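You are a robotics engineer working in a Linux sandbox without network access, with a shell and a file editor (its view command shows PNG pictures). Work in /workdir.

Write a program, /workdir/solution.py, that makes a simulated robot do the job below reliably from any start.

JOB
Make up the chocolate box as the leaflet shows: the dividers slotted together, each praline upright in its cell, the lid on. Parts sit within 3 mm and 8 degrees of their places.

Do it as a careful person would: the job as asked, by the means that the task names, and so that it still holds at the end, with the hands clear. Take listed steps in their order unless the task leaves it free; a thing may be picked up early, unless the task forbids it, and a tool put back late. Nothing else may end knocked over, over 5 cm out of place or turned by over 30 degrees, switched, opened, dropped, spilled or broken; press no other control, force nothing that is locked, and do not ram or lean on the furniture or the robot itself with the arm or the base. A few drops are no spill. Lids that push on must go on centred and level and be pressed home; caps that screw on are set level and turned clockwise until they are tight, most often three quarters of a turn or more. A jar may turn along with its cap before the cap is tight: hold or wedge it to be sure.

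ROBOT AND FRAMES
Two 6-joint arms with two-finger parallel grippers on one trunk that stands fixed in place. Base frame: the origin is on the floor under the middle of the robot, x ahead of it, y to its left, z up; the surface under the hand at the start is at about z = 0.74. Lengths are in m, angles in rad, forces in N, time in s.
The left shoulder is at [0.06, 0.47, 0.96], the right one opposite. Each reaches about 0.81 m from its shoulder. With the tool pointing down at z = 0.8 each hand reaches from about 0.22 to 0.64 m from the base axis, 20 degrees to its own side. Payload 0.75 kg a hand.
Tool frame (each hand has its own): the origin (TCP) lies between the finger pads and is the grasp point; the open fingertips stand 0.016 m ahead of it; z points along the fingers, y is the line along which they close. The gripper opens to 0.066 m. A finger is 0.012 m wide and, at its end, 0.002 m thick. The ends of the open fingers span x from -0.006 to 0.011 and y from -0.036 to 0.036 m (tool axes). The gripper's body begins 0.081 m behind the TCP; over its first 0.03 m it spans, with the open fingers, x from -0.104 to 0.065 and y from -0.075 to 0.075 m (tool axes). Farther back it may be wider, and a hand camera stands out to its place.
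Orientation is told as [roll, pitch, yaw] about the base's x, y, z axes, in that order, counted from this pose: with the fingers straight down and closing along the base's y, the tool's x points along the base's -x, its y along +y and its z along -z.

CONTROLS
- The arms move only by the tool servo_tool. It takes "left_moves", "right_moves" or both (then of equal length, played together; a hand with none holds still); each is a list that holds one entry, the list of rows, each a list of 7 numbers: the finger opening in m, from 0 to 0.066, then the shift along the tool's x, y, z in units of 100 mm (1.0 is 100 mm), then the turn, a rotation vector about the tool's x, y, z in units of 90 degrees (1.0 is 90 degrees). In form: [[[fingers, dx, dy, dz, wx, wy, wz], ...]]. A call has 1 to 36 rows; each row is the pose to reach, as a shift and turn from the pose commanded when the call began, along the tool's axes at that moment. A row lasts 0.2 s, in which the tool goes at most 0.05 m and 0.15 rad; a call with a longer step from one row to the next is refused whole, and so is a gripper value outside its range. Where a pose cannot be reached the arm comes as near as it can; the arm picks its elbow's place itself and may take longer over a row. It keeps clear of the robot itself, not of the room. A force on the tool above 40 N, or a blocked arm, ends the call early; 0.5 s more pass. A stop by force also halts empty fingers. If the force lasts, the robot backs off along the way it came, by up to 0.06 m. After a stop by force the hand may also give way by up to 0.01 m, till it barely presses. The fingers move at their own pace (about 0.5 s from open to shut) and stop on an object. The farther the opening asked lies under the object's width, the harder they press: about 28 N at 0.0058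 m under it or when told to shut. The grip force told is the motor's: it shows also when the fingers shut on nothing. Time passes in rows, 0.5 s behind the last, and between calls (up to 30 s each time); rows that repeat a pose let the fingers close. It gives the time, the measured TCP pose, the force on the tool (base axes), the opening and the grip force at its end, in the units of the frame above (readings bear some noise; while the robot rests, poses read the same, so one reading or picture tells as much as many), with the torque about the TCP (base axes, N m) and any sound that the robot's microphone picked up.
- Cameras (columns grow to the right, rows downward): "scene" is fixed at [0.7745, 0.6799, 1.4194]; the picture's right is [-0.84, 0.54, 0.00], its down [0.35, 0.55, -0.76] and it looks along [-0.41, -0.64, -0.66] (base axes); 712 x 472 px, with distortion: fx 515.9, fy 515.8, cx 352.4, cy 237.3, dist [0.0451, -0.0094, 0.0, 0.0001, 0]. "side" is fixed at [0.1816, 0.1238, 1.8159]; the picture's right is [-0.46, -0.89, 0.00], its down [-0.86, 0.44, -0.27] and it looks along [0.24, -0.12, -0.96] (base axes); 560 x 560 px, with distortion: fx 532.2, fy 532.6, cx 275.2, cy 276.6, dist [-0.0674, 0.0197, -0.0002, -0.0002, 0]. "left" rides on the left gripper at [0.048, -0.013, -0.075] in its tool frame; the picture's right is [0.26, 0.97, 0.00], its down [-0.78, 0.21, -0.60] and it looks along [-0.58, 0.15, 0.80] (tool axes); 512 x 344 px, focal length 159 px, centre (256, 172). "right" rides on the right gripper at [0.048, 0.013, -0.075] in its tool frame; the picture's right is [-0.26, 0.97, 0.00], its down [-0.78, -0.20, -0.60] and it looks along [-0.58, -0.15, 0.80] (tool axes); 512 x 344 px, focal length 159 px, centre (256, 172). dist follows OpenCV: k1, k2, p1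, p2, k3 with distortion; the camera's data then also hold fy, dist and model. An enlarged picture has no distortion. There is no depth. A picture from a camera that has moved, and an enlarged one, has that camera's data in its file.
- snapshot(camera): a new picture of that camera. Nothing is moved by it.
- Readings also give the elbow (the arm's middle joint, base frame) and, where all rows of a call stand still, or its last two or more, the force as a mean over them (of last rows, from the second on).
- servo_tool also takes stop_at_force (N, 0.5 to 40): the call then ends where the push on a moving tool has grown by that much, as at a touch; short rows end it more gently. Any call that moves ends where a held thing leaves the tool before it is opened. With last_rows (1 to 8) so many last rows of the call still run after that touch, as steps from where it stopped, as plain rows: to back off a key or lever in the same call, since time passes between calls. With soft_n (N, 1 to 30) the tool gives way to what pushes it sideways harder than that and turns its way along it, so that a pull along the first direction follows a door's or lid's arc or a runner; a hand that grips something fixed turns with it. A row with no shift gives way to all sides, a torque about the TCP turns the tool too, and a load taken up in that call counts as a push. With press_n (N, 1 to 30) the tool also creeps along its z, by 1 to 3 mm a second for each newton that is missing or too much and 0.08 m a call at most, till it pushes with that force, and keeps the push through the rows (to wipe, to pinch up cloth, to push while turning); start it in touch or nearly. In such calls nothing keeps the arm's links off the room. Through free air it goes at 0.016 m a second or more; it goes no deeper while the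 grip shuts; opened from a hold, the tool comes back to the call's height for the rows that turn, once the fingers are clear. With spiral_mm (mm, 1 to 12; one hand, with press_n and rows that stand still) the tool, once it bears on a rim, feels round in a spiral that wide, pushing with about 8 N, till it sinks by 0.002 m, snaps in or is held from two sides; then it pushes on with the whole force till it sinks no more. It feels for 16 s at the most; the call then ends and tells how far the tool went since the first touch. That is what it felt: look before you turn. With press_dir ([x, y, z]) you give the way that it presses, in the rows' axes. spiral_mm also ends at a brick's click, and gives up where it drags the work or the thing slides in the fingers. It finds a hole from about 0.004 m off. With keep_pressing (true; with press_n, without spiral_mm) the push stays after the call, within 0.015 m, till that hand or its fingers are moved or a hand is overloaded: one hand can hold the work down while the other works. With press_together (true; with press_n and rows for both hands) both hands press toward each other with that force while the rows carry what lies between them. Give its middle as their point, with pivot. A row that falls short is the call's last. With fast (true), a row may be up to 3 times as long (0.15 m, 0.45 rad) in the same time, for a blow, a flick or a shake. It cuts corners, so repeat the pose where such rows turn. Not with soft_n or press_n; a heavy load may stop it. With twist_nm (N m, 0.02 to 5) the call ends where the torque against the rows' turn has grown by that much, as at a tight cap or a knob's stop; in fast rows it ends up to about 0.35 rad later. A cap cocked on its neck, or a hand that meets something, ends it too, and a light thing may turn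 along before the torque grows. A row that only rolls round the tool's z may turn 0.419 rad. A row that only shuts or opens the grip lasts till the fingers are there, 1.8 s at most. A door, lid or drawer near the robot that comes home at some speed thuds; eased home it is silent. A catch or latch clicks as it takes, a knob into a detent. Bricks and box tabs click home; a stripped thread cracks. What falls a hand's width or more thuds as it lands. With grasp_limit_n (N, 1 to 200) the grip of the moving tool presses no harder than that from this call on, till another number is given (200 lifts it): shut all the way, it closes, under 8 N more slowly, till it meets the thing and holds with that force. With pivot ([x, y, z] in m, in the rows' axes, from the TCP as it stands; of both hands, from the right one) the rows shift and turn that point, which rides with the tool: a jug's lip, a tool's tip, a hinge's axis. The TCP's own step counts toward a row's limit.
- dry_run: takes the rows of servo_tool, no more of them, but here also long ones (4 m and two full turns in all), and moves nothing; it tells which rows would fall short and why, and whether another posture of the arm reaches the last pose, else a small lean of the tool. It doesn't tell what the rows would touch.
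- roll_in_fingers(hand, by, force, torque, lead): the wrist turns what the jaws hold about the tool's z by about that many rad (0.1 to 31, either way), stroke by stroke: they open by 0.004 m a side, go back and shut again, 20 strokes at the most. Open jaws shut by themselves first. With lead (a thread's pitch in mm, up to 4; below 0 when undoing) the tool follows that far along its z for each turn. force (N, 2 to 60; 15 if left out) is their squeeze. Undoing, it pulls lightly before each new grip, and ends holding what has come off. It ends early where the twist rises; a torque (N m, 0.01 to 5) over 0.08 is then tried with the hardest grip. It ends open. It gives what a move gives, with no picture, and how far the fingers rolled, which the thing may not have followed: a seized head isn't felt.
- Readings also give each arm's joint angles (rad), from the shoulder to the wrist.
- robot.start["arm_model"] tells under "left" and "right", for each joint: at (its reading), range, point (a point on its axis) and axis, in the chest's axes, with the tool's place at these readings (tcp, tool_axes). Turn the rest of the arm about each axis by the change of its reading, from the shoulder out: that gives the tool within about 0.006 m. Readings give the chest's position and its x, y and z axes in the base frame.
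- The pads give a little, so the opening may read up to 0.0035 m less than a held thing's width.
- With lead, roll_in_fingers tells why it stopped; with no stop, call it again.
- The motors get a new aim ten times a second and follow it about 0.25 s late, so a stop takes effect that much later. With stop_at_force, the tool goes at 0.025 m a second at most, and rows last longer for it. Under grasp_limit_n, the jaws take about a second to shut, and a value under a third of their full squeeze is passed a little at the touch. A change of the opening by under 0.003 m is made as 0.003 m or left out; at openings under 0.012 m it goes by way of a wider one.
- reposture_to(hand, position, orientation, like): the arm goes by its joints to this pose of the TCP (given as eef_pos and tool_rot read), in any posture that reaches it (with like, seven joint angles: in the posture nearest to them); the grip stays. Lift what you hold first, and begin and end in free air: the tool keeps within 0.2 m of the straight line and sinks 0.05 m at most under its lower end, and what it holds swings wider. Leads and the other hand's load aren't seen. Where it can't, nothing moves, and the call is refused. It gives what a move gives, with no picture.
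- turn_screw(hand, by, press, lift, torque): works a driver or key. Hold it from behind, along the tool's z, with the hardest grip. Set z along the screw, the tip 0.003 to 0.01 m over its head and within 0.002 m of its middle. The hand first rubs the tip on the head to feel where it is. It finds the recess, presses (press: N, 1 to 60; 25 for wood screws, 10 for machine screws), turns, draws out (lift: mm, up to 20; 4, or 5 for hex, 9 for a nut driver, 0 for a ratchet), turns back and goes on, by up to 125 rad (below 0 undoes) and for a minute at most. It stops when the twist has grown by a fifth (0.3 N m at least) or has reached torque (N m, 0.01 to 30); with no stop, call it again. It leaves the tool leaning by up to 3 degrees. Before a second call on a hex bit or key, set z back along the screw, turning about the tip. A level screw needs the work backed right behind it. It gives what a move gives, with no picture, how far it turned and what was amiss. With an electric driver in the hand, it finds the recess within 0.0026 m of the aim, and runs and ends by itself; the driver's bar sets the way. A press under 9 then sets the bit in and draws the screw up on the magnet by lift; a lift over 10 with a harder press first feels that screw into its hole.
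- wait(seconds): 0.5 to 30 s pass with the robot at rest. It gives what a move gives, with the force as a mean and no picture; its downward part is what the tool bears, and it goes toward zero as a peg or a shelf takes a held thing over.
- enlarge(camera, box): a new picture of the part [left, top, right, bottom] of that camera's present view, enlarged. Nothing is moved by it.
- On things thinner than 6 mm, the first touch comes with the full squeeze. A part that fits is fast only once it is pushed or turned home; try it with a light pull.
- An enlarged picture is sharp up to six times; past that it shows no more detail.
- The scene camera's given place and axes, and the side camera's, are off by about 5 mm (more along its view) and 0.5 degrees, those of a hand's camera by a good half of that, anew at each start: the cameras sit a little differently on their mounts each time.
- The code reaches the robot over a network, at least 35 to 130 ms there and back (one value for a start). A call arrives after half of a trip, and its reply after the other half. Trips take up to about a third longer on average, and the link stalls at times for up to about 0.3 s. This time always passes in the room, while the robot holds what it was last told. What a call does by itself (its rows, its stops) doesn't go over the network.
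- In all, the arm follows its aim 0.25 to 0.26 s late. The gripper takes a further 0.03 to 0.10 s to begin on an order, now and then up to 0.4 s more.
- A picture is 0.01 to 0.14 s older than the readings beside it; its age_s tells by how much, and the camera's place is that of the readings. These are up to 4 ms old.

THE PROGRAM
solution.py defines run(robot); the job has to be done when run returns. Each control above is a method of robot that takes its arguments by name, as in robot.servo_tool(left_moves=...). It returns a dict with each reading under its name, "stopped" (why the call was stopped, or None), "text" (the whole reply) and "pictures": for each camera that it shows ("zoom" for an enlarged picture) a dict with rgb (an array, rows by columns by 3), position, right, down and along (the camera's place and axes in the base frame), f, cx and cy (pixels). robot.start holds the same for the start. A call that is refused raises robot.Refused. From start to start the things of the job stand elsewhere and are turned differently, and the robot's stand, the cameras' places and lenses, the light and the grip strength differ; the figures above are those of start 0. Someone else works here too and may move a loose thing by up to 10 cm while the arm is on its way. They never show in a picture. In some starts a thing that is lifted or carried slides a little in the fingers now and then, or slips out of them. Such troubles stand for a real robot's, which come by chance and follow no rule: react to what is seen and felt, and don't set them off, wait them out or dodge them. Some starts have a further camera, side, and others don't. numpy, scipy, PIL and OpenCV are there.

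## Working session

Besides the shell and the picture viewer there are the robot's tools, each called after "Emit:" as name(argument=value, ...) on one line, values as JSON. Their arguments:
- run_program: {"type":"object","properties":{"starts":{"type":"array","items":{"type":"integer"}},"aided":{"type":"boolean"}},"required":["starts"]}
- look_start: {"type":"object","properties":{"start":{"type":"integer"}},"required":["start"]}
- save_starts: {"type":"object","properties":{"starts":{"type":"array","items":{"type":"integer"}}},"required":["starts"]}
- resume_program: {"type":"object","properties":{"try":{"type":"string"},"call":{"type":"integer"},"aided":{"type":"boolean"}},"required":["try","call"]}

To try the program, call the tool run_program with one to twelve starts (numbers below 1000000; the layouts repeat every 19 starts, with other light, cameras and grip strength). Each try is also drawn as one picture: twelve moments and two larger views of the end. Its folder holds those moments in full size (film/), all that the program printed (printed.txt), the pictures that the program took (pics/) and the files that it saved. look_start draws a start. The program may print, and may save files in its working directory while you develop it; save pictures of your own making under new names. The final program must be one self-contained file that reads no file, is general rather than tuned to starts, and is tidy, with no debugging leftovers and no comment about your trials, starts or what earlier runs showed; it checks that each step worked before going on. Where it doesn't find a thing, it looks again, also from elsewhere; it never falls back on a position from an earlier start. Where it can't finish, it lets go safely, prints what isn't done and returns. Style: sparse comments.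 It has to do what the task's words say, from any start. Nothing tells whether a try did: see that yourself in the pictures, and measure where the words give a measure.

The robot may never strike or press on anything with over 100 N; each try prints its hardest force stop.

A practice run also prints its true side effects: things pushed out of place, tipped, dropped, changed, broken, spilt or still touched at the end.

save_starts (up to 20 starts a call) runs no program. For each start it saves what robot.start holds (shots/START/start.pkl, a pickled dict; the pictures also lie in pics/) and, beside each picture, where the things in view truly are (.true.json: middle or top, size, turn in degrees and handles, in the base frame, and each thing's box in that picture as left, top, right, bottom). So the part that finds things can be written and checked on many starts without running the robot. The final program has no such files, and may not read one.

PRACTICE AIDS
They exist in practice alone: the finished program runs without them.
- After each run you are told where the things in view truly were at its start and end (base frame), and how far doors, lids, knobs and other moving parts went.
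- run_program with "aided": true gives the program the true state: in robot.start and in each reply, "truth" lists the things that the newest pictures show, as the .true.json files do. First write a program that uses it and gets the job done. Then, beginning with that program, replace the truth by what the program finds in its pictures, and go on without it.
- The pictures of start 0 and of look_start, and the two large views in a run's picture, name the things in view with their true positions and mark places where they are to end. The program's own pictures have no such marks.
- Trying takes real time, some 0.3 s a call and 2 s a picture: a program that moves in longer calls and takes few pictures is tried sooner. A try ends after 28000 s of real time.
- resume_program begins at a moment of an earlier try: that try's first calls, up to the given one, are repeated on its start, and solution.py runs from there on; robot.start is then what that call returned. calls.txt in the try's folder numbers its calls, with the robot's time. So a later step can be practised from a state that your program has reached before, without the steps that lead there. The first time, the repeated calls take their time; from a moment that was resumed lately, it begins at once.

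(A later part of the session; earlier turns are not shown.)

```bash
cd /workdir; cat src/70_table.py; cat src/90_run.py; cat dev/hdr.py
```

```text
# ---------------------------------------------------------------- what stands where; the box

TIP = 16 * MM
PAD = np.array([2.5 * MM, 0, TIP])
RESTING = (0.02, 0.02, 6 * MM, 5 * DEG, 5 * DEG, 0.2)
LEVEL = (0.02, 0.02, 0.7 * MM, 0.3 * DEG, 0.3 * DEG, 0.2)


def pinch(x, y, z, yaw, lean=0.0):
    """Tool pose with the fingertips at this point."""
    return Pose([x, y, z], pointing_down(yaw, lean)) @ Pose([0, 0, -TIP])


def apart(a, b):
    """Distance and angle between two poses of a thing whose ends are alike."""
    change = (b.inv @ turned_like(a, b)).vector
    return norm(change[:3]), norm(change[3:])


def both_ways(pose):
    return [pose, pose @ flat(0, 0, 0, np.pi)]


class Table(Cell):
    def __init__(self, robot):
        super().__init__(robot)
        self.lid, self.dividers, self.sweets, self.packed = None, {LONG: [], SHORT: []}, [], []
        self.relief = None

    # ------------------------------------------------------------ finding

    def searches(self, arm, near):
        """Sets of pictures of a growing area."""
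        views = []
        for side, slant in ((0, 0), (0.6, 0.3), (-0.6, 0.3)):
            if self.visit(arm, self.viewpoint(arm, near, 0.3, side, slant)):
                views.append(self.look(arm))
                yield views
        for each in self.arms:
            self.park(each)
        yield self.survey()

    def close_up(self, arm, shape, guess, stuffs, sigma, reach=(6, 3, 1.5, 1), others=()):
        view = self.zoom(arm, corners(shape, guess))
        fit = Fit([view], shape, guess, stuffs, sigma, reach, others=others)
        log('close',arm.side,view.n,fit.pose,round(fit.share,2),fit.count); keep(view,[(shape,fit.pose)],[fit])  #DBG
        return fit

    def clear_ground(self, *spared):
        things = [(self.box, 163, 83), (self.lid, 168, 88)]
        things += [(pose, kind.length, 20) for kind, poses in self.dividers.items() for pose in poses]
        clear = (self.front > 0) & (GRID[..., 0] < 0.72) & ~self.leaflet
        for pose, length, width in things:
            if pose is not None and not any(pose is other for other in spared):
                clear &= ~footprint(pose, length + 20, width + 24)
        return clear

    def chart(self, spared=None):
        """Notes how high things stand on the table, but for the praline at spared."""
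        heights = np.where(self.mats, BOARD, TABLE) + np.minimum(np.cumsum(self.leaflet, 0) * CELL * 2.2, 0.2)
        heights[~self.clear_ground(self.box) & (self.front > 0) & (GRID[..., 0] < 0.72) & ~self.leaflet] = BOARD + 0.04
        heights[footprint(self.box, 169, 89)] = TABLE + RIM
        for point in self.sweets:
            if spared is None or norm(point - spared) > 0.012:
                heights[np.linalg.norm(GRID - point[:2], axis=-1) < 0.016] = point[2] + 0.013
        self.relief = heights.astype(np.float32)

    def clearance(self, tool, gap):
        points = tool @ np.vstack([finger_points(gap), HAND_POINTS])
        at = np.clip(np.round((points[:, :2] - GRID[0, 0]) / CELL).astype(int), 0, np.array(GRID.shape[:2]) - 1)
        return (points[:, 2] - self.relief[at[:, 0], at[:, 1]]).min()

    def open_ground(self, arm):
        """Points on level ground with room round them, the handiest first."""
        ground = self.relief
        uneven = (cv2.morphologyEx(ground, cv2.MORPH_GRADIENT, np.ones((3, 3))) > 0) | (ground > BOARD + MM) | (self.front < 0.02)
        room = cv2.distanceTransform((~uneven).astype(np.uint8), cv2.DIST_L2, 3) * CELL
        value = np.minimum(room, 0.07) - 2 * (np.linalg.norm(GRID - arm.chain.shoulder[:2], axis=-1) - 0.43) ** 2
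        value -= 0.02 * np.abs(GRID[..., 1] - 0.25 * arm.outward) + (room < 0.02)
        for _ in range(6):
            at = np.unravel_index(value.argmax(), value.shape)
            value[np.linalg.norm(GRID - GRID[at], axis=-1) < 0.05] = -9
            yield np.r_[GRID[at], ground[at]]

    def let_go(self, arm):
        """Sets down what the hand still holds, and parks it."""
        if arm.opening == 0 and arm.gap > 0.3 * MM:
            self.chart()
            point = next(self.open_ground(arm))
            self.travel(arm, pinch(*point + UP * 0.017, arm.bearing(point)))
            arm.grip(0.04)
        self.rise(arm)
        arm.opening = WIDE
        self.park(arm)

    def box_in(self, views):
        for guess in [self.box] + box_candidates(views, bool(self.packed)):
            fit = Fit(views, BOX, turned_like(guess, self.box), [RED], FREE, (8, 4, 2), 4 * MM, self.contents(guess))
            if fit.share > 0.55 and not (self.lid and norm(fit.pose.p - self.lid.p) < 0.06):
                return level(fit.pose, fit.pose.p[2])
        return None

    def find_box(self, arm):
        for views in self.searches(arm, self.box.p):
            guess = self.box_in(views)
            if guess:
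                self.box = guess
                self.visit(arm, self.viewpoint(arm, guess.p + UP * RIM / 2, 0.22))
                fit = self.close_up(arm, BOX, guess, [RED], FREE, others=self.contents(guess))
                if fit.share > 0.6:
                    self.box = fit.pose
                    return
        raise Trouble("the box is not found")

    def sweets_in(self, views):
        views = [copy(view) for view in views]
        for view in views:
            view.hidden = view.hidden.copy()
            for shape, pose in ((BOX, self.box), (LID, self.lid)):
                if pose and view.depth(corners(shape, pose)).min() > 0:
                    view.paint(view.hidden, corners(shape, pose))
        return praline_candidates(views, self.clear_ground())

    def contents(self, box):
        return [(shape, box @ place) for shape, place in self.packed]

    def lid_in(self, views):
        guesses = [guess + UP * rise for guess in lid_candidates(views) if self.packed or norm(guess.p - self.box.p) > 0.06
                   for rise in ((0,) if norm(guess.p - self.box.p) > 0.1 else (0, 0.012, 0.024))]
        fits = [Fit(views, LID, guess, [RED], RESTING, (8, 5, 3, 2), 4 * MM) for guess in guesses]
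        return max((fit for fit in fits if fit.share > 0.35), key=lambda fit: fit.count).pose if any(fit.share > 0.35 for fit in fits) else None

    def find_dividers(self, views, kind):
        self.dividers[kind] = []
        clear = self.clear_ground(self.lid) & (np.linalg.norm(GRID - self.left.chain.shoulder[:2], axis=-1) < 0.66)
        if self.lid:
            clear &= ~footprint(self.lid, 184, 60)
        guesses = divider_candidates(views, kind.length, clear)[:1 if kind is LONG else 3]
        self.dividers[kind] = [Fit(views, kind, guess, [SHINE], STANDING, (3, 2), 3 * MM).pose for guess in guesses]

    def take_stock(self):
        views = self.survey()
        own = [view for view in views if view.pose.p[1] > -0.05]
        self.front = table_front(views)
        self.mats, self.leaflet = ground_marks(views)
        self.mats &= ~footprint(self.box, 185, 105)
        self.lid = self.lid_in(own)
        self.find_dividers(own, LONG)
        self.find_dividers(own, SHORT)
        self.sweets = self.sweets_in(views)
        log('stock',.16-self.front[0,340],self.lid,list(self.dividers.values()),np.array(self.sweets)[:,:2].round(3).tolist())  #DBG

    # ------------------------------------------------------------ the box

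    def standing_things(self):
        taken = ~self.clear_ground(self.box)
        for sweet in self.sweets[:9]:
            taken |= np.linalg.norm(GRID - sweet[:2], axis=-1) < 0.022
        return taken

    def work_spot(self):
        """A place on the bare table where both hands reach all of the box."""
        taken = (self.standing_things() | self.mats | (self.front < 4 * MM)).astype(np.float32)
        left, right = (arm.chain.shoulder[:2] for arm in self.arms)
        facing = np.arctan2(GRID[..., 1] - left[1], GRID[..., 0] - left[0])

        def score(mean):
            R = about_z(mean.yaw)[:2, :2]
            to_left = np.max([np.linalg.norm(GRID + R @ [x, 0] - left, axis=-1) for x in (-0.04, 0.04)], 0)
            to_right = np.max([np.linalg.norm(GRID + R @ c - right, axis=-1) for c in np.array(cuboid((-0.06, 0.06), (-0.02, 0.02), (0,)))[:, :2]], 0)
            cost = (np.maximum(to_left - 0.53, 0) / 0.03) ** 2 + (np.maximum(to_right - 0.6, 0) / 0.06) ** 2 + (wrap(mean.yaw - facing, np.pi) / 0.8) ** 2
            return 8 - cost - 3000 * mean(taken, border(163, 83, -99, 4)) - 30 * mean(taken, border(163, 83, -99, 14))

        value, spot = matches(score, TABLE, 1, 0, np.arange(0, 180, 7.5) * DEG)[0]
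        log('spot',spot,value)  #DBG
        if value < -8:
            raise Trouble("there is no room for the box")
        return spot

    def bring_box(self, arm):
        for _ in range(6):
            try:
                self.find_box(arm)
                distance, angle = apart(self.box, self.spot)
                if distance < 0.012 and angle < 6 * DEG:
                    return
                self.carry_box(arm, self.spot)
            except Stopped:
                self.let_go(arm)
        raise Trouble("the box could not be brought within reach")

    def carry_box(self, arm, spot):
        walls = [(x, y, 0) for x in range(-50, 51, 20) for y in (-40.25, 40.25)] + cuboid((-80.25, 80.25), (-10, 10), (90,))
        depth, opening = (8 * MM, 0.013) if self.packed else (14 * MM, 0.03)
        options = []
        for x, y, yaw in walls:
            for lean in np.arange(0, 0.65, 0.1):
                for back in (0, 180):
                    grip = pinch(x * MM, y * MM, RIM - depth, (yaw + back) * DEG, lean)
                    for goal in both_ways(spot) + [flat(*spot.p + [0.06, 0, 0], self.box.yaw)]:
                        stretch = max(arm.stretch(self.box @ grip), arm.stretch(goal @ grip))
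                        cost = (np.hypot(x, y) / 50) ** 2 + (lean / 0.3) ** 2 + (max(stretch - 0.53, 0) / 0.03) ** 2
                        cost += abs(wrap(goal.yaw - self.box.yaw)) + 50 * (apart(goal, spot)[0] > 0.01)
                        options += [(cost, grip, goal)] if stretch < 0.58 else []
        options.sort(key=lambda option: option[0])
        for _, grip, goal in options:
            spin = wrap(goal.yaw - self.box.yaw)
            way = [flat(*(self.box.p + (goal.p - self.box.p) * k), self.box.yaw + spin * k) for k in np.linspace(0, 1, 7)]
            if all(arm.can(pose @ grip + UP * 0.03, 0.59) for pose in way):
                break
        else:
            raise Trouble("the box is out of reach")
        taken = self.standing_things()
        lift = UP * (0.04 if any((footprint(pose, 175, 95) & taken).any() for pose in way) else 0.018)
        log('carry',grip,goal,lift)  #DBG
        arm.opening = 0.03
        self.travel(arm, self.box @ grip + UP * 0.03)
        fit = self.close_up(arm, BOX, self.box, [RED], STANDING, others=self.contents(self.box))
        arm.opening = opening
        if fit.share < 0.5:
            return
        arm.line(fit.pose @ grip + UP * 0.018, fit.pose @ grip)
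        arm.trim(fit.pose @ grip, within=(1.5, 1.5, 1.5))
        arm.grip(0, grasp_limit_n=200)
        log('wall',arm.gap)  #DBG
        if 0.4 * MM < arm.gap < 4 * MM:
            arm.line(arm.pose + lift, *[pose @ grip + lift for pose in way[1:]])
            arm.line(goal @ grip + UP * MM, step=0.008)
            self.box = goal
        arm.grip(min(opening, 0.02))
        arm.line(arm.pose + UP * 0.035)
        arm.opening = WIDE

    def station(self):
        """Sets the right hand's camera beside the box."""
        for side in (0, 0.3, -0.3):
            pose = self.viewpoint(self.right, self.box.p + UP * RIM, 0.33, side, 0.45, ahead=0.45)
            self.right.opening = WIDE
            if pose and (norm(pose.p - self.right.pose.p) < 0.03 or self.visit(self.right, pose)):
                return
        raise Trouble("there is no view of the box")

    def track_box(self, view, things=()):
        """Fits the box near where it was last seen."""
        guess, others = level(self.box, TABLE), self.contents(self.box) + list(things)
        fit = Fit([view], BOX, guess, [RED], LEVEL, (8, 4, 2, 1), others=others)
        if fit.share < 0.72:
            nearby = [guess @ Pose(shift) for shift in np.array(cuboid((-9, 9), (-6, 6), (0,))) * MM]
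            fit = max(fit, Fit.best([view], BOX, nearby, [RED], LEVEL, (8, 4, 2, 1), others=others), key=lambda each: each.count)
        log('  watch',view.n,fit.pose,round(fit.share,2),fit.count); keep(view,[(BOX,fit.pose)],[fit])  #DBG
        return fit

    def watch(self, things=()):
        """Both hands' views of the box and of things at it, in the left arm's frame; None if the box is gone."""
        views, poses = [], []
        points = np.vstack([corners(BOX, self.box)] + [corners(*thing) for thing in things])
        for arm in self.arms:
            view = self.zoom(arm, points)
            fit = self.track_box(view, things)
            if fit.share < 0.5:
                return None
            views.append(view)
            poses.append(fit.pose)
        self.box = poses[0]
        views[1].pose = poses[0] @ poses[1].inv @ views[1].pose
        self.mask(views[1], self.right)
        return views

    def recover_box(self):
        """Finds the box with the right hand and sets it back, while the left one waits aside."""
        self.park(self.left)
        self.bring_box(self.right)
        self.station()


# ---------------------------------------------------------------- the job

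def steps(table):
    sweets, shorts = PralineWork(table), [DividerStep(table, SHORT, place) for place in SHORT_PLACES]

    def set_out():
        table.park(table.right)
        table.spot = table.work_spot()
        table.bring_box(table.left)
        table.park(table.left)
        table.station()

    def pralines():
        table.park(table.left)
        for colour, place in sweets.cells():
            if all(norm(place.p - other.p) > MM for _, other in table.packed):
                sweets.pack(colour, place)

    def squaring():
        table.station()
        for short in shorts:
            short.straighten()

    return [("finding the box", table.calibrate), ("finding the parts", table.take_stock), ("finding the pralines", sweets.take_stock),
            ("bringing the box within reach", set_out), ("the long divider", DividerStep(table, LONG, LONG_PLACE).run),
            *[(f"short divider {k + 1}", short.run) for k, short in enumerate(shorts)],
            ("the pralines", pralines), ("checking the dividers", squaring), ("the lid", LidStep(table).run)]


def persist(step):
    for _ in range(2):
        try:
            return step()
        except Stopped:
            continue
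    return step()


def run(robot):
    table = Table(robot)
    left_to_do = steps(table)
    try:
        while left_to_do:
            table.tag=left_to_do[0][0]; log('STEP',table.tag,table.left.reply['t'])  #DBG
            persist(left_to_do[0][1])
            left_to_do.pop(0)
        print("The chocolate box is made up.")
    except (Trouble, robot.Refused) as trouble:
        import traceback; log(traceback.format_exc())  #DBG
        print(f"Stopped: {trouble}. Not done: {', '.join(name for name, _ in left_to_do)}.")
    except Exception: import traceback; log(traceback.format_exc()); print(traceback.format_exc()[-300:])  #DBG
    for arm in table.arms:
        try:
            persist(partial(table.let_go, arm))
        except (Trouble, robot.Refused) as trouble:
            print(f"The {arm.side} hand is not clear: {trouble}.")
    dump(table)  #DBG
import pickle,time
np.set_printoptions(suppress=True,linewidth=200,precision=2)
GM=[];LAG=[];TRIM=[];PICS=[];LOG=[]
Pose.__repr__=lambda s:'<%s %s>'%((s.p*1e3).round(1),np.degrees(turn_of(s.R)).round(1))
def log(*a):
    LOG.append(' '.join(str(round(x,3)) if isinstance(x,float) else str(x) for x in a))
    try: open('log.txt','a').write(LOG[-1]+'\n')
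    except Exception: pass
def _name(s):
    s=list(s)
    return [k for k,v in globals().items() if k.isupper() and (isinstance(v,list) or hasattr(v,'parts')) and k not in('PICS','LOG') and len(list(v))>1 and list(v)[0] is s[0]][:1]
def keep(view,items=(),fits=()):
    PICS[view.n].setdefault('drawn',[]).append(dict(pose=(view.pose.p,view.pose.R),items=[(_name(s),p.p,p.R) for s,p in items],marks=[e for f in fits for v,P,e,n in getattr(f,'marks',[]) if v is view]))
def dump(c,**kw):
    pickle.dump(dict(pics=PICS,lag=LAG,log=LOG,cal=[(a.offsets,a.mount.p,a.mount.R) for a in c.arms],box=c.box and (c.box.p,c.box.R),**kw),open('z.pkl','wb'))
def _truth(table):
    try: return table.robot.snapshot(camera='scene').get('truth') if 'truth' in table.robot.start else None
    except Exception: return None
def true_miss(table,colour,place):
    T=_truth(table)
    if not T: return ''
    b=[t for t in T if t['name']=='chocolate box']
    if not b: return 'nobox'
    B=turned_like(flat(*b[0]['centre'][:2],TABLE,b[0]['yaw']*DEG),table.box); B=flat(*B.p,table.box.yaw)
    P=[(B.inv@np.array(t['centre'])-place.p,t['tilt']) for t in T if 'praline' in t['name']]
    p=min(P,key=lambda p:norm(p[0][:2]),default=None)
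    S=[round(wrap(t['yaw']-b[0]['yaw']-90,180)) for t in T if 'short' in t['name'] and norm(np.array(t['centre'])-b[0]['centre'])<.06]
    return 'TRUE',p and ((p[0][:2]*1e3).round(1).tolist(),p[1]),S
def true_lid(table):
    return [(t['centre'],t['yaw'],t['tilt']) for t in _truth(table) or [] if t['name'] in('chocolate box','chocolate box lid')]
```

```bash
cd /workdir; cat src/80_pralines.py src/85_lid.py
```

```text
# ---------------------------------------------------------------- pralines

FAR_ROW, NEAR_ROW = (RED, GOLD, BLUE, WHITE), (BLUE, WHITE, GOLD, RED)
GENTLE = 4
PACKING_DEPTH, TURNING_DEPTH = -1 * MM, 4 * MM
YAWS = np.arange(0, 360, 7.5) * DEG
UPRIGHT = 14 * DEG


def around(centre, R, depth):
    """Tool pose whose fingertips reach depth past the centre."""
    return Pose(centre - R @ (PAD - [0, 0, depth]), R)


def cell_clearance(place, points):
    """How far the lowest of these points (box axes) stays above what surrounds a cell; the short dividers turn at a touch."""
    inside = (np.abs(points[:, :2] - place.p[:2]) < np.array([16.5, 18]) * MM).all(1)
    over_wall = (np.abs(points[:, :2]) > np.array([78, 38]) * MM).any(1)
    return (points[:, 2] - np.where(over_wall, RIM, np.where(inside, FLOOR, FLOOR + DIVIDER_HEIGHT))).min()


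class PralineWork:
    """The right hand finds the pralines, stands fallen ones up and sets them in their cells."""

    def __init__(self, table):
        self.table, self.arm = table, table.right
        self.loose, self.held, self.errand, self.lost_at, self.delivered = [], None, None, None, False
        self.grips = 0

    # ------------------------------------------------------------ looking

    def examine(self, point):
        table, arm = self.table, self.arm
        table.chart()
        poses = [table.viewpoint(arm, point, 0.17, side, slant) for side, slant in ((0, 0), (0.8, 0.4), (-0.8, 0.4), (0.4, 0.4), (-0.4, 0.4), (0, 0.5))]
        poses = [pose for pose in poses if pose and table.clearance(pose, WIDE) > 0.02]

        def worth(pair):
            a, b = ((pose @ arm.mount).p - point for pose in pair)
            return min(norm(a / norm(a) - b / norm(b)), 0.6) - 1.5 * (norm(a) + norm(b))

        arm.opening = WIDE
        views = [table.zoom(arm, [point], 0.03) for pose in max(combinations(poses, 2), key=worth, default=poses) if table.visit(arm, pose)]
        if not views:
            log('no view of',point*1e3)  #DBG
            return None
        sweet = Praline(views, point)
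        log('examine',[v.n for v in views],(point*1e3).round(),sweet.colour,sweet.pose.p*1e3,round(sweet.pose.tilt/DEG),round(sweet.quality,2),round(sweet.fit.share,2)); [keep(v,[(PRALINE[sweet.colour],sweet.pose)],[sweet.fit]) for v in views]  #DBG
        return sweet if sweet.real and abs(sweet.pose.p[2] - TABLE - 0.014) < 0.012 else None

    def note(self, sweet):
        if sweet and all(norm(sweet.pose.p - other.pose.p) > 0.015 for other in self.loose):
            self.loose.append(sweet)
        self.table.sweets = [each.pose.p for each in self.loose]

    def forget(self, sweet):
        self.loose = [each for each in self.loose if each is not sweet]
        self.note(None)

    def collect(self, points, tried):
        """Examines these places until all pralines are known; tells whether they are."""
        missing = 8 - sum(shape in PRALINE.values() for shape, _ in self.table.packed)
        for point in points:
            known = [(sweet.pose.p, 0.018) for sweet in self.loose] + [(other, 0.01) for other in tried]
            if len(self.loose) < missing and all(norm((point - other)[:2]) > near for other, near in known):
                tried.append(point)
                self.note(self.examine(point))
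        return len(self.loose) >= missing

    def search(self, near=None):
        table, arm, tried = self.table, self.arm, []
        arm.opening, self.lost_at = WIDE, None
        near = arm.chain.shoulder[:2] + [0.38, 0.25] if near is None else near[:2]
        for views in table.searches(arm, np.r_[near, TABLE]):
            table.box = table.box_in(views) or table.box
            if self.collect(table.sweets_in(views), tried):
                return True
        return False

    def take_stock(self):
        if not self.collect(list(self.table.sweets), []):
            self.search()

    # ------------------------------------------------------------ taking

    def holds(self):
        return self.arm.opening == 0 and 0.018 < self.arm.gap < 0.031

    def close_on(self, pose, tool):
        arm = self.arm
        arm.opening = 0.038
        arm.line(tool + UP * 0.02, tool + UP * 0.012, step=0.008)
        arm.line(tool, step=0.006)
        arm.trim(tool, PAD, (1.2, 1.2, 0.9), 12)
        self.held = Pose(arm.pose.inv @ pose.p * [1, 0, 1], arm.pose.R.T @ pose.R)
        arm.grip(0, grasp_limit_n=GENTLE)
        self.grips += 1
        log('  gripped',round(arm.gap*1e3,1),self.held.p*1e3,arm.reply[arm.side+'_grip_force'])  #DBG
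        if not self.holds():
            arm.grip(0.038)
            arm.line(arm.pose + UP * 0.03)

    def take(self, sweet, R, depth, errand):
        """Lifts a praline off the table; errand is what is to be done with it."""
        table, arm, centre = self.table, self.arm, sweet.pose.p
        self.forget(sweet)
        arm.opening, self.lost_at, self.errand = 0.05, centre, errand
        table.travel(arm, around(centre, R, depth) + UP * 0.035)
        view = table.zoom(arm, [centre], 0.028)
        seen = Praline([view], centre, [sweet.colour], [sweet.pose.R[:, 2]], 2 * MM)
        log('take',sweet.colour,view.n,(seen.pose.p-centre)*1e3,round(seen.pose.tilt/DEG),round(seen.quality,2),round(seen.fit.share,2)); keep(view,[(PRALINE[sweet.colour],seen.pose)],[seen.fit])  #DBG
        if seen.real:
            ray = seen.pose.p - view.pose.p
            centre = seen.pose.p + ray * 0.75 * (centre - seen.pose.p)[2] / ray[2]
            self.close_on(Pose(centre, sweet.pose.R), around(centre, R, depth))
        if self.holds():
            arm.line(arm.pose + UP * 0.012, arm.pose + UP * 0.045, step=0.012)

    def can_work(self, tool):
        return self.table.clearance(tool, 0.04) > 1.5 * MM and self.arm.can(tool, 0.59) and self.arm.can(tool + UP * 0.045, 0.59)

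    def awkwardness(self, tool):
        arm = self.arm
        return (max(arm.stretch(tool) - 0.55, 0) / 0.025) ** 2 + 0.3 * wrap(heading(tool.R[:, 1]) - np.pi / 2 - arm.bearing(tool.p)) ** 2

    # ------------------------------------------------------------ standing up

    def stand_up(self, sweet):
        """Takes a praline to a free spot, as near to upright as one turn of the wrist allows."""
        axis, options = sweet.pose.R[:, 2], []
        for yaw in YAWS:
            for lean in np.r_[-40:30:10, 30:56:5] * DEG:
                R = pointing_down(yaw, lean)
                cost = 6 * (R[:, 1] @ axis) ** 2 + self.awkwardness(around(sweet.pose.p, R, TURNING_DEPTH)) + lean ** 2
                for end in np.arange(-40, 46, 5) * DEG:
                    left = np.arccos(np.clip((pointing_down(yaw, end) @ R.T @ axis)[2], -1, 1))
                    options.append((cost + 8 * left + end ** 2, yaw, lean, end))
        self.table.chart(sweet.pose.p)
        can_take = cache(lambda yaw, lean: self.can_work(around(sweet.pose.p, pointing_down(yaw, lean), TURNING_DEPTH)))
        spot = cache(self.free_spot)
        for _, yaw, lean, end in sorted(options):
            if can_take(yaw, lean) and spot(end):
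                log('stand_up',round(sweet.pose.tilt/DEG),(np.array([yaw,lean,end])/DEG).round(),spot(end)[0]*1e3)  #DBG
                return self.take(sweet, pointing_down(yaw, lean), TURNING_DEPTH, partial(self.set_down, sweet.colour, *spot(end)))
        return self.stand_up(self.in_the_way(sweet))

    def in_the_way(self, sweet):
        """The praline that lies where the leaning hand has to be."""
        to_sweet = sweet.pose.p - self.arm.chain.shoulder
        hand = sweet.pose.p - about_z(heading(to_sweet)) @ [0.08, 0, 0]
        nearer = [each for each in self.loose if norm(each.pose.p - self.arm.chain.shoulder) < norm(to_sweet) and norm(each.pose.p - hand) < 0.1]
        if not nearer:
            raise Trouble("a praline is out of reach")
        return min(nearer, key=lambda each: norm(each.pose.p - hand))

    def free_spot(self, lean):
        """A point on open ground, and tool axes with this lean that reach it."""
        for point in self.table.open_ground(self.arm):
            tools = [around(point + UP * 0.014, pointing_down(yaw, lean), TURNING_DEPTH) for yaw in YAWS[::2]]
            for tool in sorted(tools, key=self.awkwardness)[:12]:
                if self.can_work(tool):
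                    return point, tool.R
        return None

    def set_down(self, colour, point, R):
        arm = self.arm
        lower = -corners(PRALINE[colour], Pose(R=R @ self.held.R))[:, 2].min()
        tool = Pose(point + UP * (lower + 2 * MM) - R @ self.held.p, R)
        arm.carry(tool + UP * 0.05)
        arm.line(tool, step=0.008)
        arm.trim(tool, PAD, (9, 9, 1.5), 4)
        arm.grip(0.04)
        arm.line(arm.pose + UP * 0.04)
        sweet = self.examine(point + UP * CUP_HEIGHT)
        if sweet and sweet.pose.tilt < 30 * DEG:
            sweet.pose = Pose(sweet.pose.p)
        self.note(sweet)
        self.lost_at, self.grips = None if sweet else point, 0

    # ------------------------------------------------------------ packing

    def cells(self):
        """Colours and places in the leaflet's order, as seen from the robot."""
        leftward = 1 if self.table.box.R[1, 0] > 0 else -1
        return [(colour, Pose([leftward * (0.06 - 0.04 * k), leftward * side * 0.02, FLOOR + CUP_HEIGHT]))
                for side, row in ((-1, FAR_ROW), (1, NEAR_ROW)) for k, colour in enumerate(row)]

    def lowering(self, place, tool, gap=0.025):
        """The tool raised till its slightly opened fingers clear the cell, and by how much; leaning, it wanders more."""
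        spare = 0.5 * MM + 4 * MM * norm(tool.R[:2, 2])
        rise = max(0, spare - cell_clearance(place, (self.table.box.inv @ tool) @ finger_points(max(gap, 0.025) + 0.0035)))
        return tool + UP * rise, rise

    def plan(self, sweet, place):
        """Cost and tool axes for taking and for setting down, with the same lean."""
        table, options = self.table, []
        table.chart(sweet.pose.p)
        for lean in np.arange(0, 41, 5) * DEG:
            ends = [self.lowering(place, around(table.box @ place.p, pointing_down(yaw, lean), PACKING_DEPTH)) for yaw in table.box.yaw + YAWS[::2]]
            ends = sorted([(self.awkwardness(tool) + fall / (4 * MM), tool) for tool, fall in ends], key=lambda each: each[0])
            starts = sorted([around(sweet.pose.p, pointing_down(yaw, lean), PACKING_DEPTH) for yaw in YAWS[::2]], key=self.awkwardness)
            end = next((each for each in ends[:8] if self.arm.can(each[1], 0.595) and self.arm.can(each[1] + UP * 0.045, 0.595)), None)
            start = next((tool for tool in starts[:14] if self.can_work(tool)), None)
            if start and end:
                options.append((end[0] + 0.5 * self.awkwardness(start) + 5 * lean ** 2, start.R, end[1].R))
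        return min(options, key=lambda option: option[0], default=None)

    def pack(self, colour, place):
        self.delivered, self.grips = False, 0
        for _ in range(40):
            try:
                if self.holds():
                    self.errand()
                elif self.delivered:
                    if self.settle(colour, place):
                        return self.table.packed.append((PRALINE[colour], place))
                elif self.lost_at is not None:
                    self.search(self.lost_at)
                else:
                    self.fetch(colour, place)
            except Stopped:
                self.lost_at = self.arm.pose.p
        raise Trouble("a praline could not be set in its cell")

    def fetch(self, colour, place):
        fitting = [sweet for sweet in self.loose if sweet.colour == colour and sweet.pose.tilt < UPRIGHT]
        tipped = [sweet for sweet in self.loose if sweet.pose.tilt >= UPRIGHT]
        if not fitting and tipped:
            return self.stand_up(min(tipped, key=lambda each: (each.colour != colour, each.pose.tilt)))
        if not fitting:
            self.loose = []
            if not self.search() and all(sweet.colour != colour for sweet in self.loose):
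                raise Trouble("a praline is not found")
            return None
        sweet = min(fitting, key=lambda each: norm(each.pose.p - self.arm.chain.shoulder))
        sweet.pose = Pose(sweet.pose.p)
        plan = self.plan(sweet, place)
        if plan is None or plan[0] > 12 and norm(sweet.pose.p - self.arm.chain.shoulder) > 0.65:
            return self.stand_up(sweet)
        log('PACK',colour,place.p*1e3,round(plan[0],1),[(np.array([heading(R[:,1])-np.pi/2-self.table.box.yaw,np.arccos(-R[2,2])])/DEG).round() for R in plan[1:]])  #DBG
        return self.take(sweet, plan[1], PACKING_DEPTH + min(self.grips, 3) * MM, partial(self.put, colour, place, plan[2]))

    def see_box(self, things=()):
        table = self.table
        fit = table.track_box(table.zoom(self.arm, corners(BOX, table.box)), things)
        if fit.share > 0.5:
            table.box = fit.pose
        return fit.share > 0.5

    def put(self, colour, place, R):
        table, arm = self.table, self.arm
        arm.carry(Pose(table.box @ place.p + UP * 0.045 - R @ self.held.p, R))
        guess = along_axis(arm.pose @ self.held.p, arm.pose.R @ self.held.R[:, 2])
        if not self.see_box([(PRALINE[colour], guess)]):
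            table.chart()
            point = next(table.open_ground(arm))
            self.errand = partial(self.set_down, colour, point, pointing_down(arm.bearing(point), np.arccos(-R[2, 2])))
            self.errand()
            return table.bring_box(arm)
        view = table.zoom(arm, [guess.p], 0.016)
        fit = Fit.best([view], PRALINE[colour], [guess, guess + UP * -0.004], [CUP, colour], (1.5 * MM,) * 3 + (0.06, 0.06, 1e-3), (2.5, 1.5, 1))
        log('  in hand',view.n,round(arm.gap*1e3,1),self.held.p*1e3,arm.pose.inv@fit.pose.p*1e3,round(fit.pose.tilt/DEG),round(fit.share,2)); keep(view,[(PRALINE[colour],fit.pose)],[fit])  #DBG
        if fit.share > 0.4:
            self.held.p = arm.pose.inv @ fit.pose.p * [1, 0, 1]
        return self.release(place, R)

    def release(self, place, R):
        table, arm = self.table, self.arm
        at = self.held.p - [0.4 * MM, 0, 0]
        tool, fall = self.lowering(place, Pose(table.box @ place.p + UP * 1.5 * MM - R @ at, R), arm.gap)
        self.delivered = True
        for attempt in range(3):
            if attempt:
                arm.line(arm.pose + UP * 0.03, step=0.008)
                arm.anchor()
            goal = tool + UP * (0.5 + attempt) * MM
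            arm.line(goal + UP * 0.012, step=0.008)
            arm.trim(goal + UP * 0.012, at, (1, 1, 2), 6)
            arm.line(goal, step=0.004)
            if arm.trim(goal, at, (0.6, 0.6, 1), 12):
                break
        log('  release',round(fall*1e3+1.5,1),(table.box.inv@(arm.pose@at)-place.p)*1e3,arm.force)  #DBG
        arm.grip(arm.gap + 0.0032)
        log('  opened',round(arm.gap*1e3,1),(table.box.inv@(arm.pose@at)-place.p)*1e3)  #DBG
        arm.line(arm.pose + UP * 0.02, step=0.007)
        arm.opening = WIDE
        arm.line(arm.pose + UP * 0.03)

    def locate(self, colour, place):
        """Where the praline stands in its cell, or None."""
        table, arm = self.table, self.arm
        for side in (None, 0, 0.7, -0.7):
            if side is not None:
                arm.opening = WIDE
                table.visit(arm, table.viewpoint(arm, table.box @ place.p, 0.16, side))
            if not self.see_box():
                table.find_box(arm)
                continue
            view = table.zoom(arm, [table.box @ place.p], 0.02)
            others = [(BOX, table.box)] + [(shape, table.box @ at) for shape, at in table.packed if at is not place]
            fit = Fit([view], PRALINE[colour], table.box @ place, [CUP, colour], (4 * MM, 4 * MM, 0.3 * MM, 0.01, 0.01, 1e-3), (6, 3, 1.5, 1), others=others)
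            log('  LANDED',colour,view.n,(table.box.inv@fit.pose.p-place.p)*1e3,round(fit.share,2),fit.count,true_miss(table,colour,place)); keep(view,[(PRALINE[colour],fit.pose)],[fit])  #DBG
            if fit.share > 0.3:
                return fit.pose
        return None

    def settle(self, colour, place):
        """Tells whether the praline stands in its cell."""
        pose = self.locate(colour, place)
        self.delivered, self.lost_at = False, None if pose else self.table.box.p
        return pose is not None


# ---------------------------------------------------------------- the lid

LID_PLACE = flat(0, 0, 17.5 * MM, 0)
BY_BOW = pinch(0, 0, LID_HEIGHT + 2 * MM, 0)
HANGING = (4 * MM, 1 * MM, 3 * MM, 2 * DEG, 3 * DEG, 1 * DEG)
WIDELY = (10, 6, 3, 1.5, 1)


class LidStep:
    """The left hand takes the lid by its bow and presses it on, while the right hand's camera follows the box."""

    def __init__(self, table):
        self.table, self.arm = table, table.left
        self.held, self.bridge, self.on_box = BY_BOW.inv, None, False

    def run(self):
        for _ in range(14):
            try:
                if self.holds():
                    self.put_on()
                elif self.bridge is None:
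                    self.prepare()
                elif not self.on_box:
                    self.fetch()
                elif self.inspect():
                    return
            except Stopped:
                continue
        raise Trouble("the lid could not be put on")

    def holds(self):
        return self.arm.opening == 0 and 0.01 < self.arm.gap < 0.024

    def tool(self, depth, out=0.0, tilt=0.0):
        """Holds the lid's corner next to the arm so many mm under the rim and out from the box, lower than the rest by tilt mm."""
        box = turned_like(self.table.box, flat(0, 0, 0, self.arm.bearing(self.table.box.p)))
        x, y = np.where((box.inv @ self.arm.chain.shoulder)[:2] > 0, 1, -1)
        corner = np.array([83 * x, 43 * y, 0]) * MM
        slant = turn([-y * tilt / 86, x * tilt / 166, 0])
        return box @ Pose(corner + np.array([out * x, out * y, -depth]) * MM + UP * RIM, slant) @ Pose(-corner) @ self.held.inv

    def in_reach(self):
        return all(self.arm.can(self.tool(depth, -5), 0.595) for depth in (-45, 12))

    def watch(self, things=()):
        """The box as the right hand's camera sees it, or None."""
        table = self.table
        fit = table.track_box(table.zoom(table.right, corners(BOX, table.box)), things)
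        return level(fit.pose, TABLE) if fit.share > 0.5 else None

    def prepare(self):
        """The lid will hide the box from the left camera, so both cameras measure it beforehand."""
        table, arm = self.table, self.arm
        table.station()
        if self.in_reach():
            arm.opening = WIDE
            table.travel(arm, self.tool(-30))
            own, other = table.close_up(arm, BOX, level(table.box, TABLE), [RED], LEVEL, others=table.contents(table.box)), self.watch()
            if own.share > 0.5 and other:
                table.box = level(own.pose, own.pose.p[2])
                self.bridge = table.box @ other.inv
                return
        table.recover_box()

    def find(self):
        table, arm = self.table, self.arm
        arm.opening = WIDE
        for views in table.searches(arm, table.lid.p if table.lid else arm.chain.shoulder * [1, 1, 0] + [0.3, -0.08, TABLE]):
            guess = table.lid_in(views)
            if guess:
                table.visit(arm, table.viewpoint(arm, guess.p + UP * LID_HEIGHT, 0.2))
                fit = table.close_up(arm, LID, guess, [RED], RESTING, WIDELY)
                if fit.share > 0.5:
                    table.lid = fit.pose
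                    return
        raise Trouble("the lid is not found")

    def fetch(self):
        table, arm = self.table, self.arm
        self.find()
        ways = [way for way in both_ways(table.lid) if arm.can(way @ BY_BOW + UP * 0.05, 0.6)]
        if not ways:
            raise Trouble("the lid is out of reach")
        lid = min(ways, key=lambda way: abs(wrap(way.yaw - arm.bearing(way.p))))
        arm.opening = 0.04
        table.travel(arm, lid @ BY_BOW + UP * 0.04)
        fit = table.close_up(arm, LID, lid, [RED], RESTING, WIDELY)
        if fit.share > 0.5:
            goal = fit.pose @ BY_BOW
            arm.line(goal + UP * 0.02, goal, step=0.008)
            arm.trim(goal, PAD, (1.5, 1, 1), 8)
            self.held = arm.pose.inv @ fit.pose
            arm.grip(0, grasp_limit_n=200)
            log('lid gripped',arm.gap,arm.reply['left_grip_force'],self.held)  #DBG
            if self.holds():
                arm.line(arm.pose + UP * 0.02, arm.pose + UP * 0.07, step=0.012)
            else:
                arm.grip(0.04)

    def measure(self):
        """Measures the lid in the hand and the box under it; tells whether both were seen."""
        table, arm = self.table, self.arm
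        fit = table.close_up(arm, LID, arm.pose @ self.held, [RED], HANGING, WIDELY)
        if fit.share > 0.5:
            self.held = arm.pose.inv @ fit.pose
        box = self.watch([(LID, arm.pose @ self.held)])
        log('  held',self.held)  #DBG
        if box:
            table.box = self.bridge @ box
        else:
            table.recover_box()
        return box is not None

    def put_on(self):
        """Hooks one corner over the box, draws it snug, levels the lid and presses it home."""
        table, arm = self.table, self.arm
        table.station()
        if not self.in_reach():
            return table.recover_box()
        arm.carry(self.tool(-45))
        table.lid = level(table.box, TABLE)
        if not self.measure():
            return None
        arm.line(self.tool(-6, 4.5, 8), step=0.008)
        if not self.measure():
            return None
        arm.trim(self.tool(-6, 4.5, 8), self.held.p, (1.2, 1.2, 1.5), 6)
        arm.line(self.tool(5, 4.5, 8), step=0.003)
        arm.trim(self.tool(5, 4.5, 8), self.held.p, (1.5, 1.5, 1), 4)
        log('  hooked',self.tool(5,4.5,8).inv@arm.pose,arm.force,true_lid(table))  #DBG
        home = self.tool(12.5, -5)
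        arm.line(self.tool(5, -3, 8), self.tool(5, -5), home, step=0.002)
        log('  down',home.inv@arm.pose,arm.force,true_lid(table))  #DBG
        if arm.pose.p[2] - home.p[2] > 5 * MM:
            return arm.line(arm.pose + UP * 0.015, arm.pose + UP * 0.05, step=0.005)
        self.on_box = True
        arm.line(home + UP * -0.011, step=0.002)
        arm.send([arm.aim] * 3)
        log('  pressed',home.inv@arm.pose,arm.force,true_lid(table))  #DBG
        arm.line(home + UP * MM, step=0.004)
        arm.grip(0.034)
        return arm.line(arm.pose + UP * 0.04, step=0.01)

    def inspect(self):
        """Tells whether the lid lies level, right down on the box."""
        table, arm = self.table, self.arm
        arm.opening = WIDE
        table.visit(arm, table.viewpoint(arm, table.box.p + UP * RIM, 0.22, slant=0.3))
        lid = table.close_up(arm, LID, table.box @ LID_PLACE, [RED], RESTING, WIDELY, [(BOX, table.box)])
        box = table.close_up(arm, BOX, level(lid.pose, table.box.p[2]), [RED], LEVEL, (4, 2, 1), [(LID, lid.pose)])
        miss = (box.pose @ LID_PLACE).inv @ lid.pose
        log('LID',miss,round(lid.share,2),round(box.share,2),true_lid(table))  #DBG
        self.on_box = lid.share > 0.5 and abs(miss.p[2]) < 3 * MM and miss.tilt < 2.2 * DEG
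        return self.on_box
```

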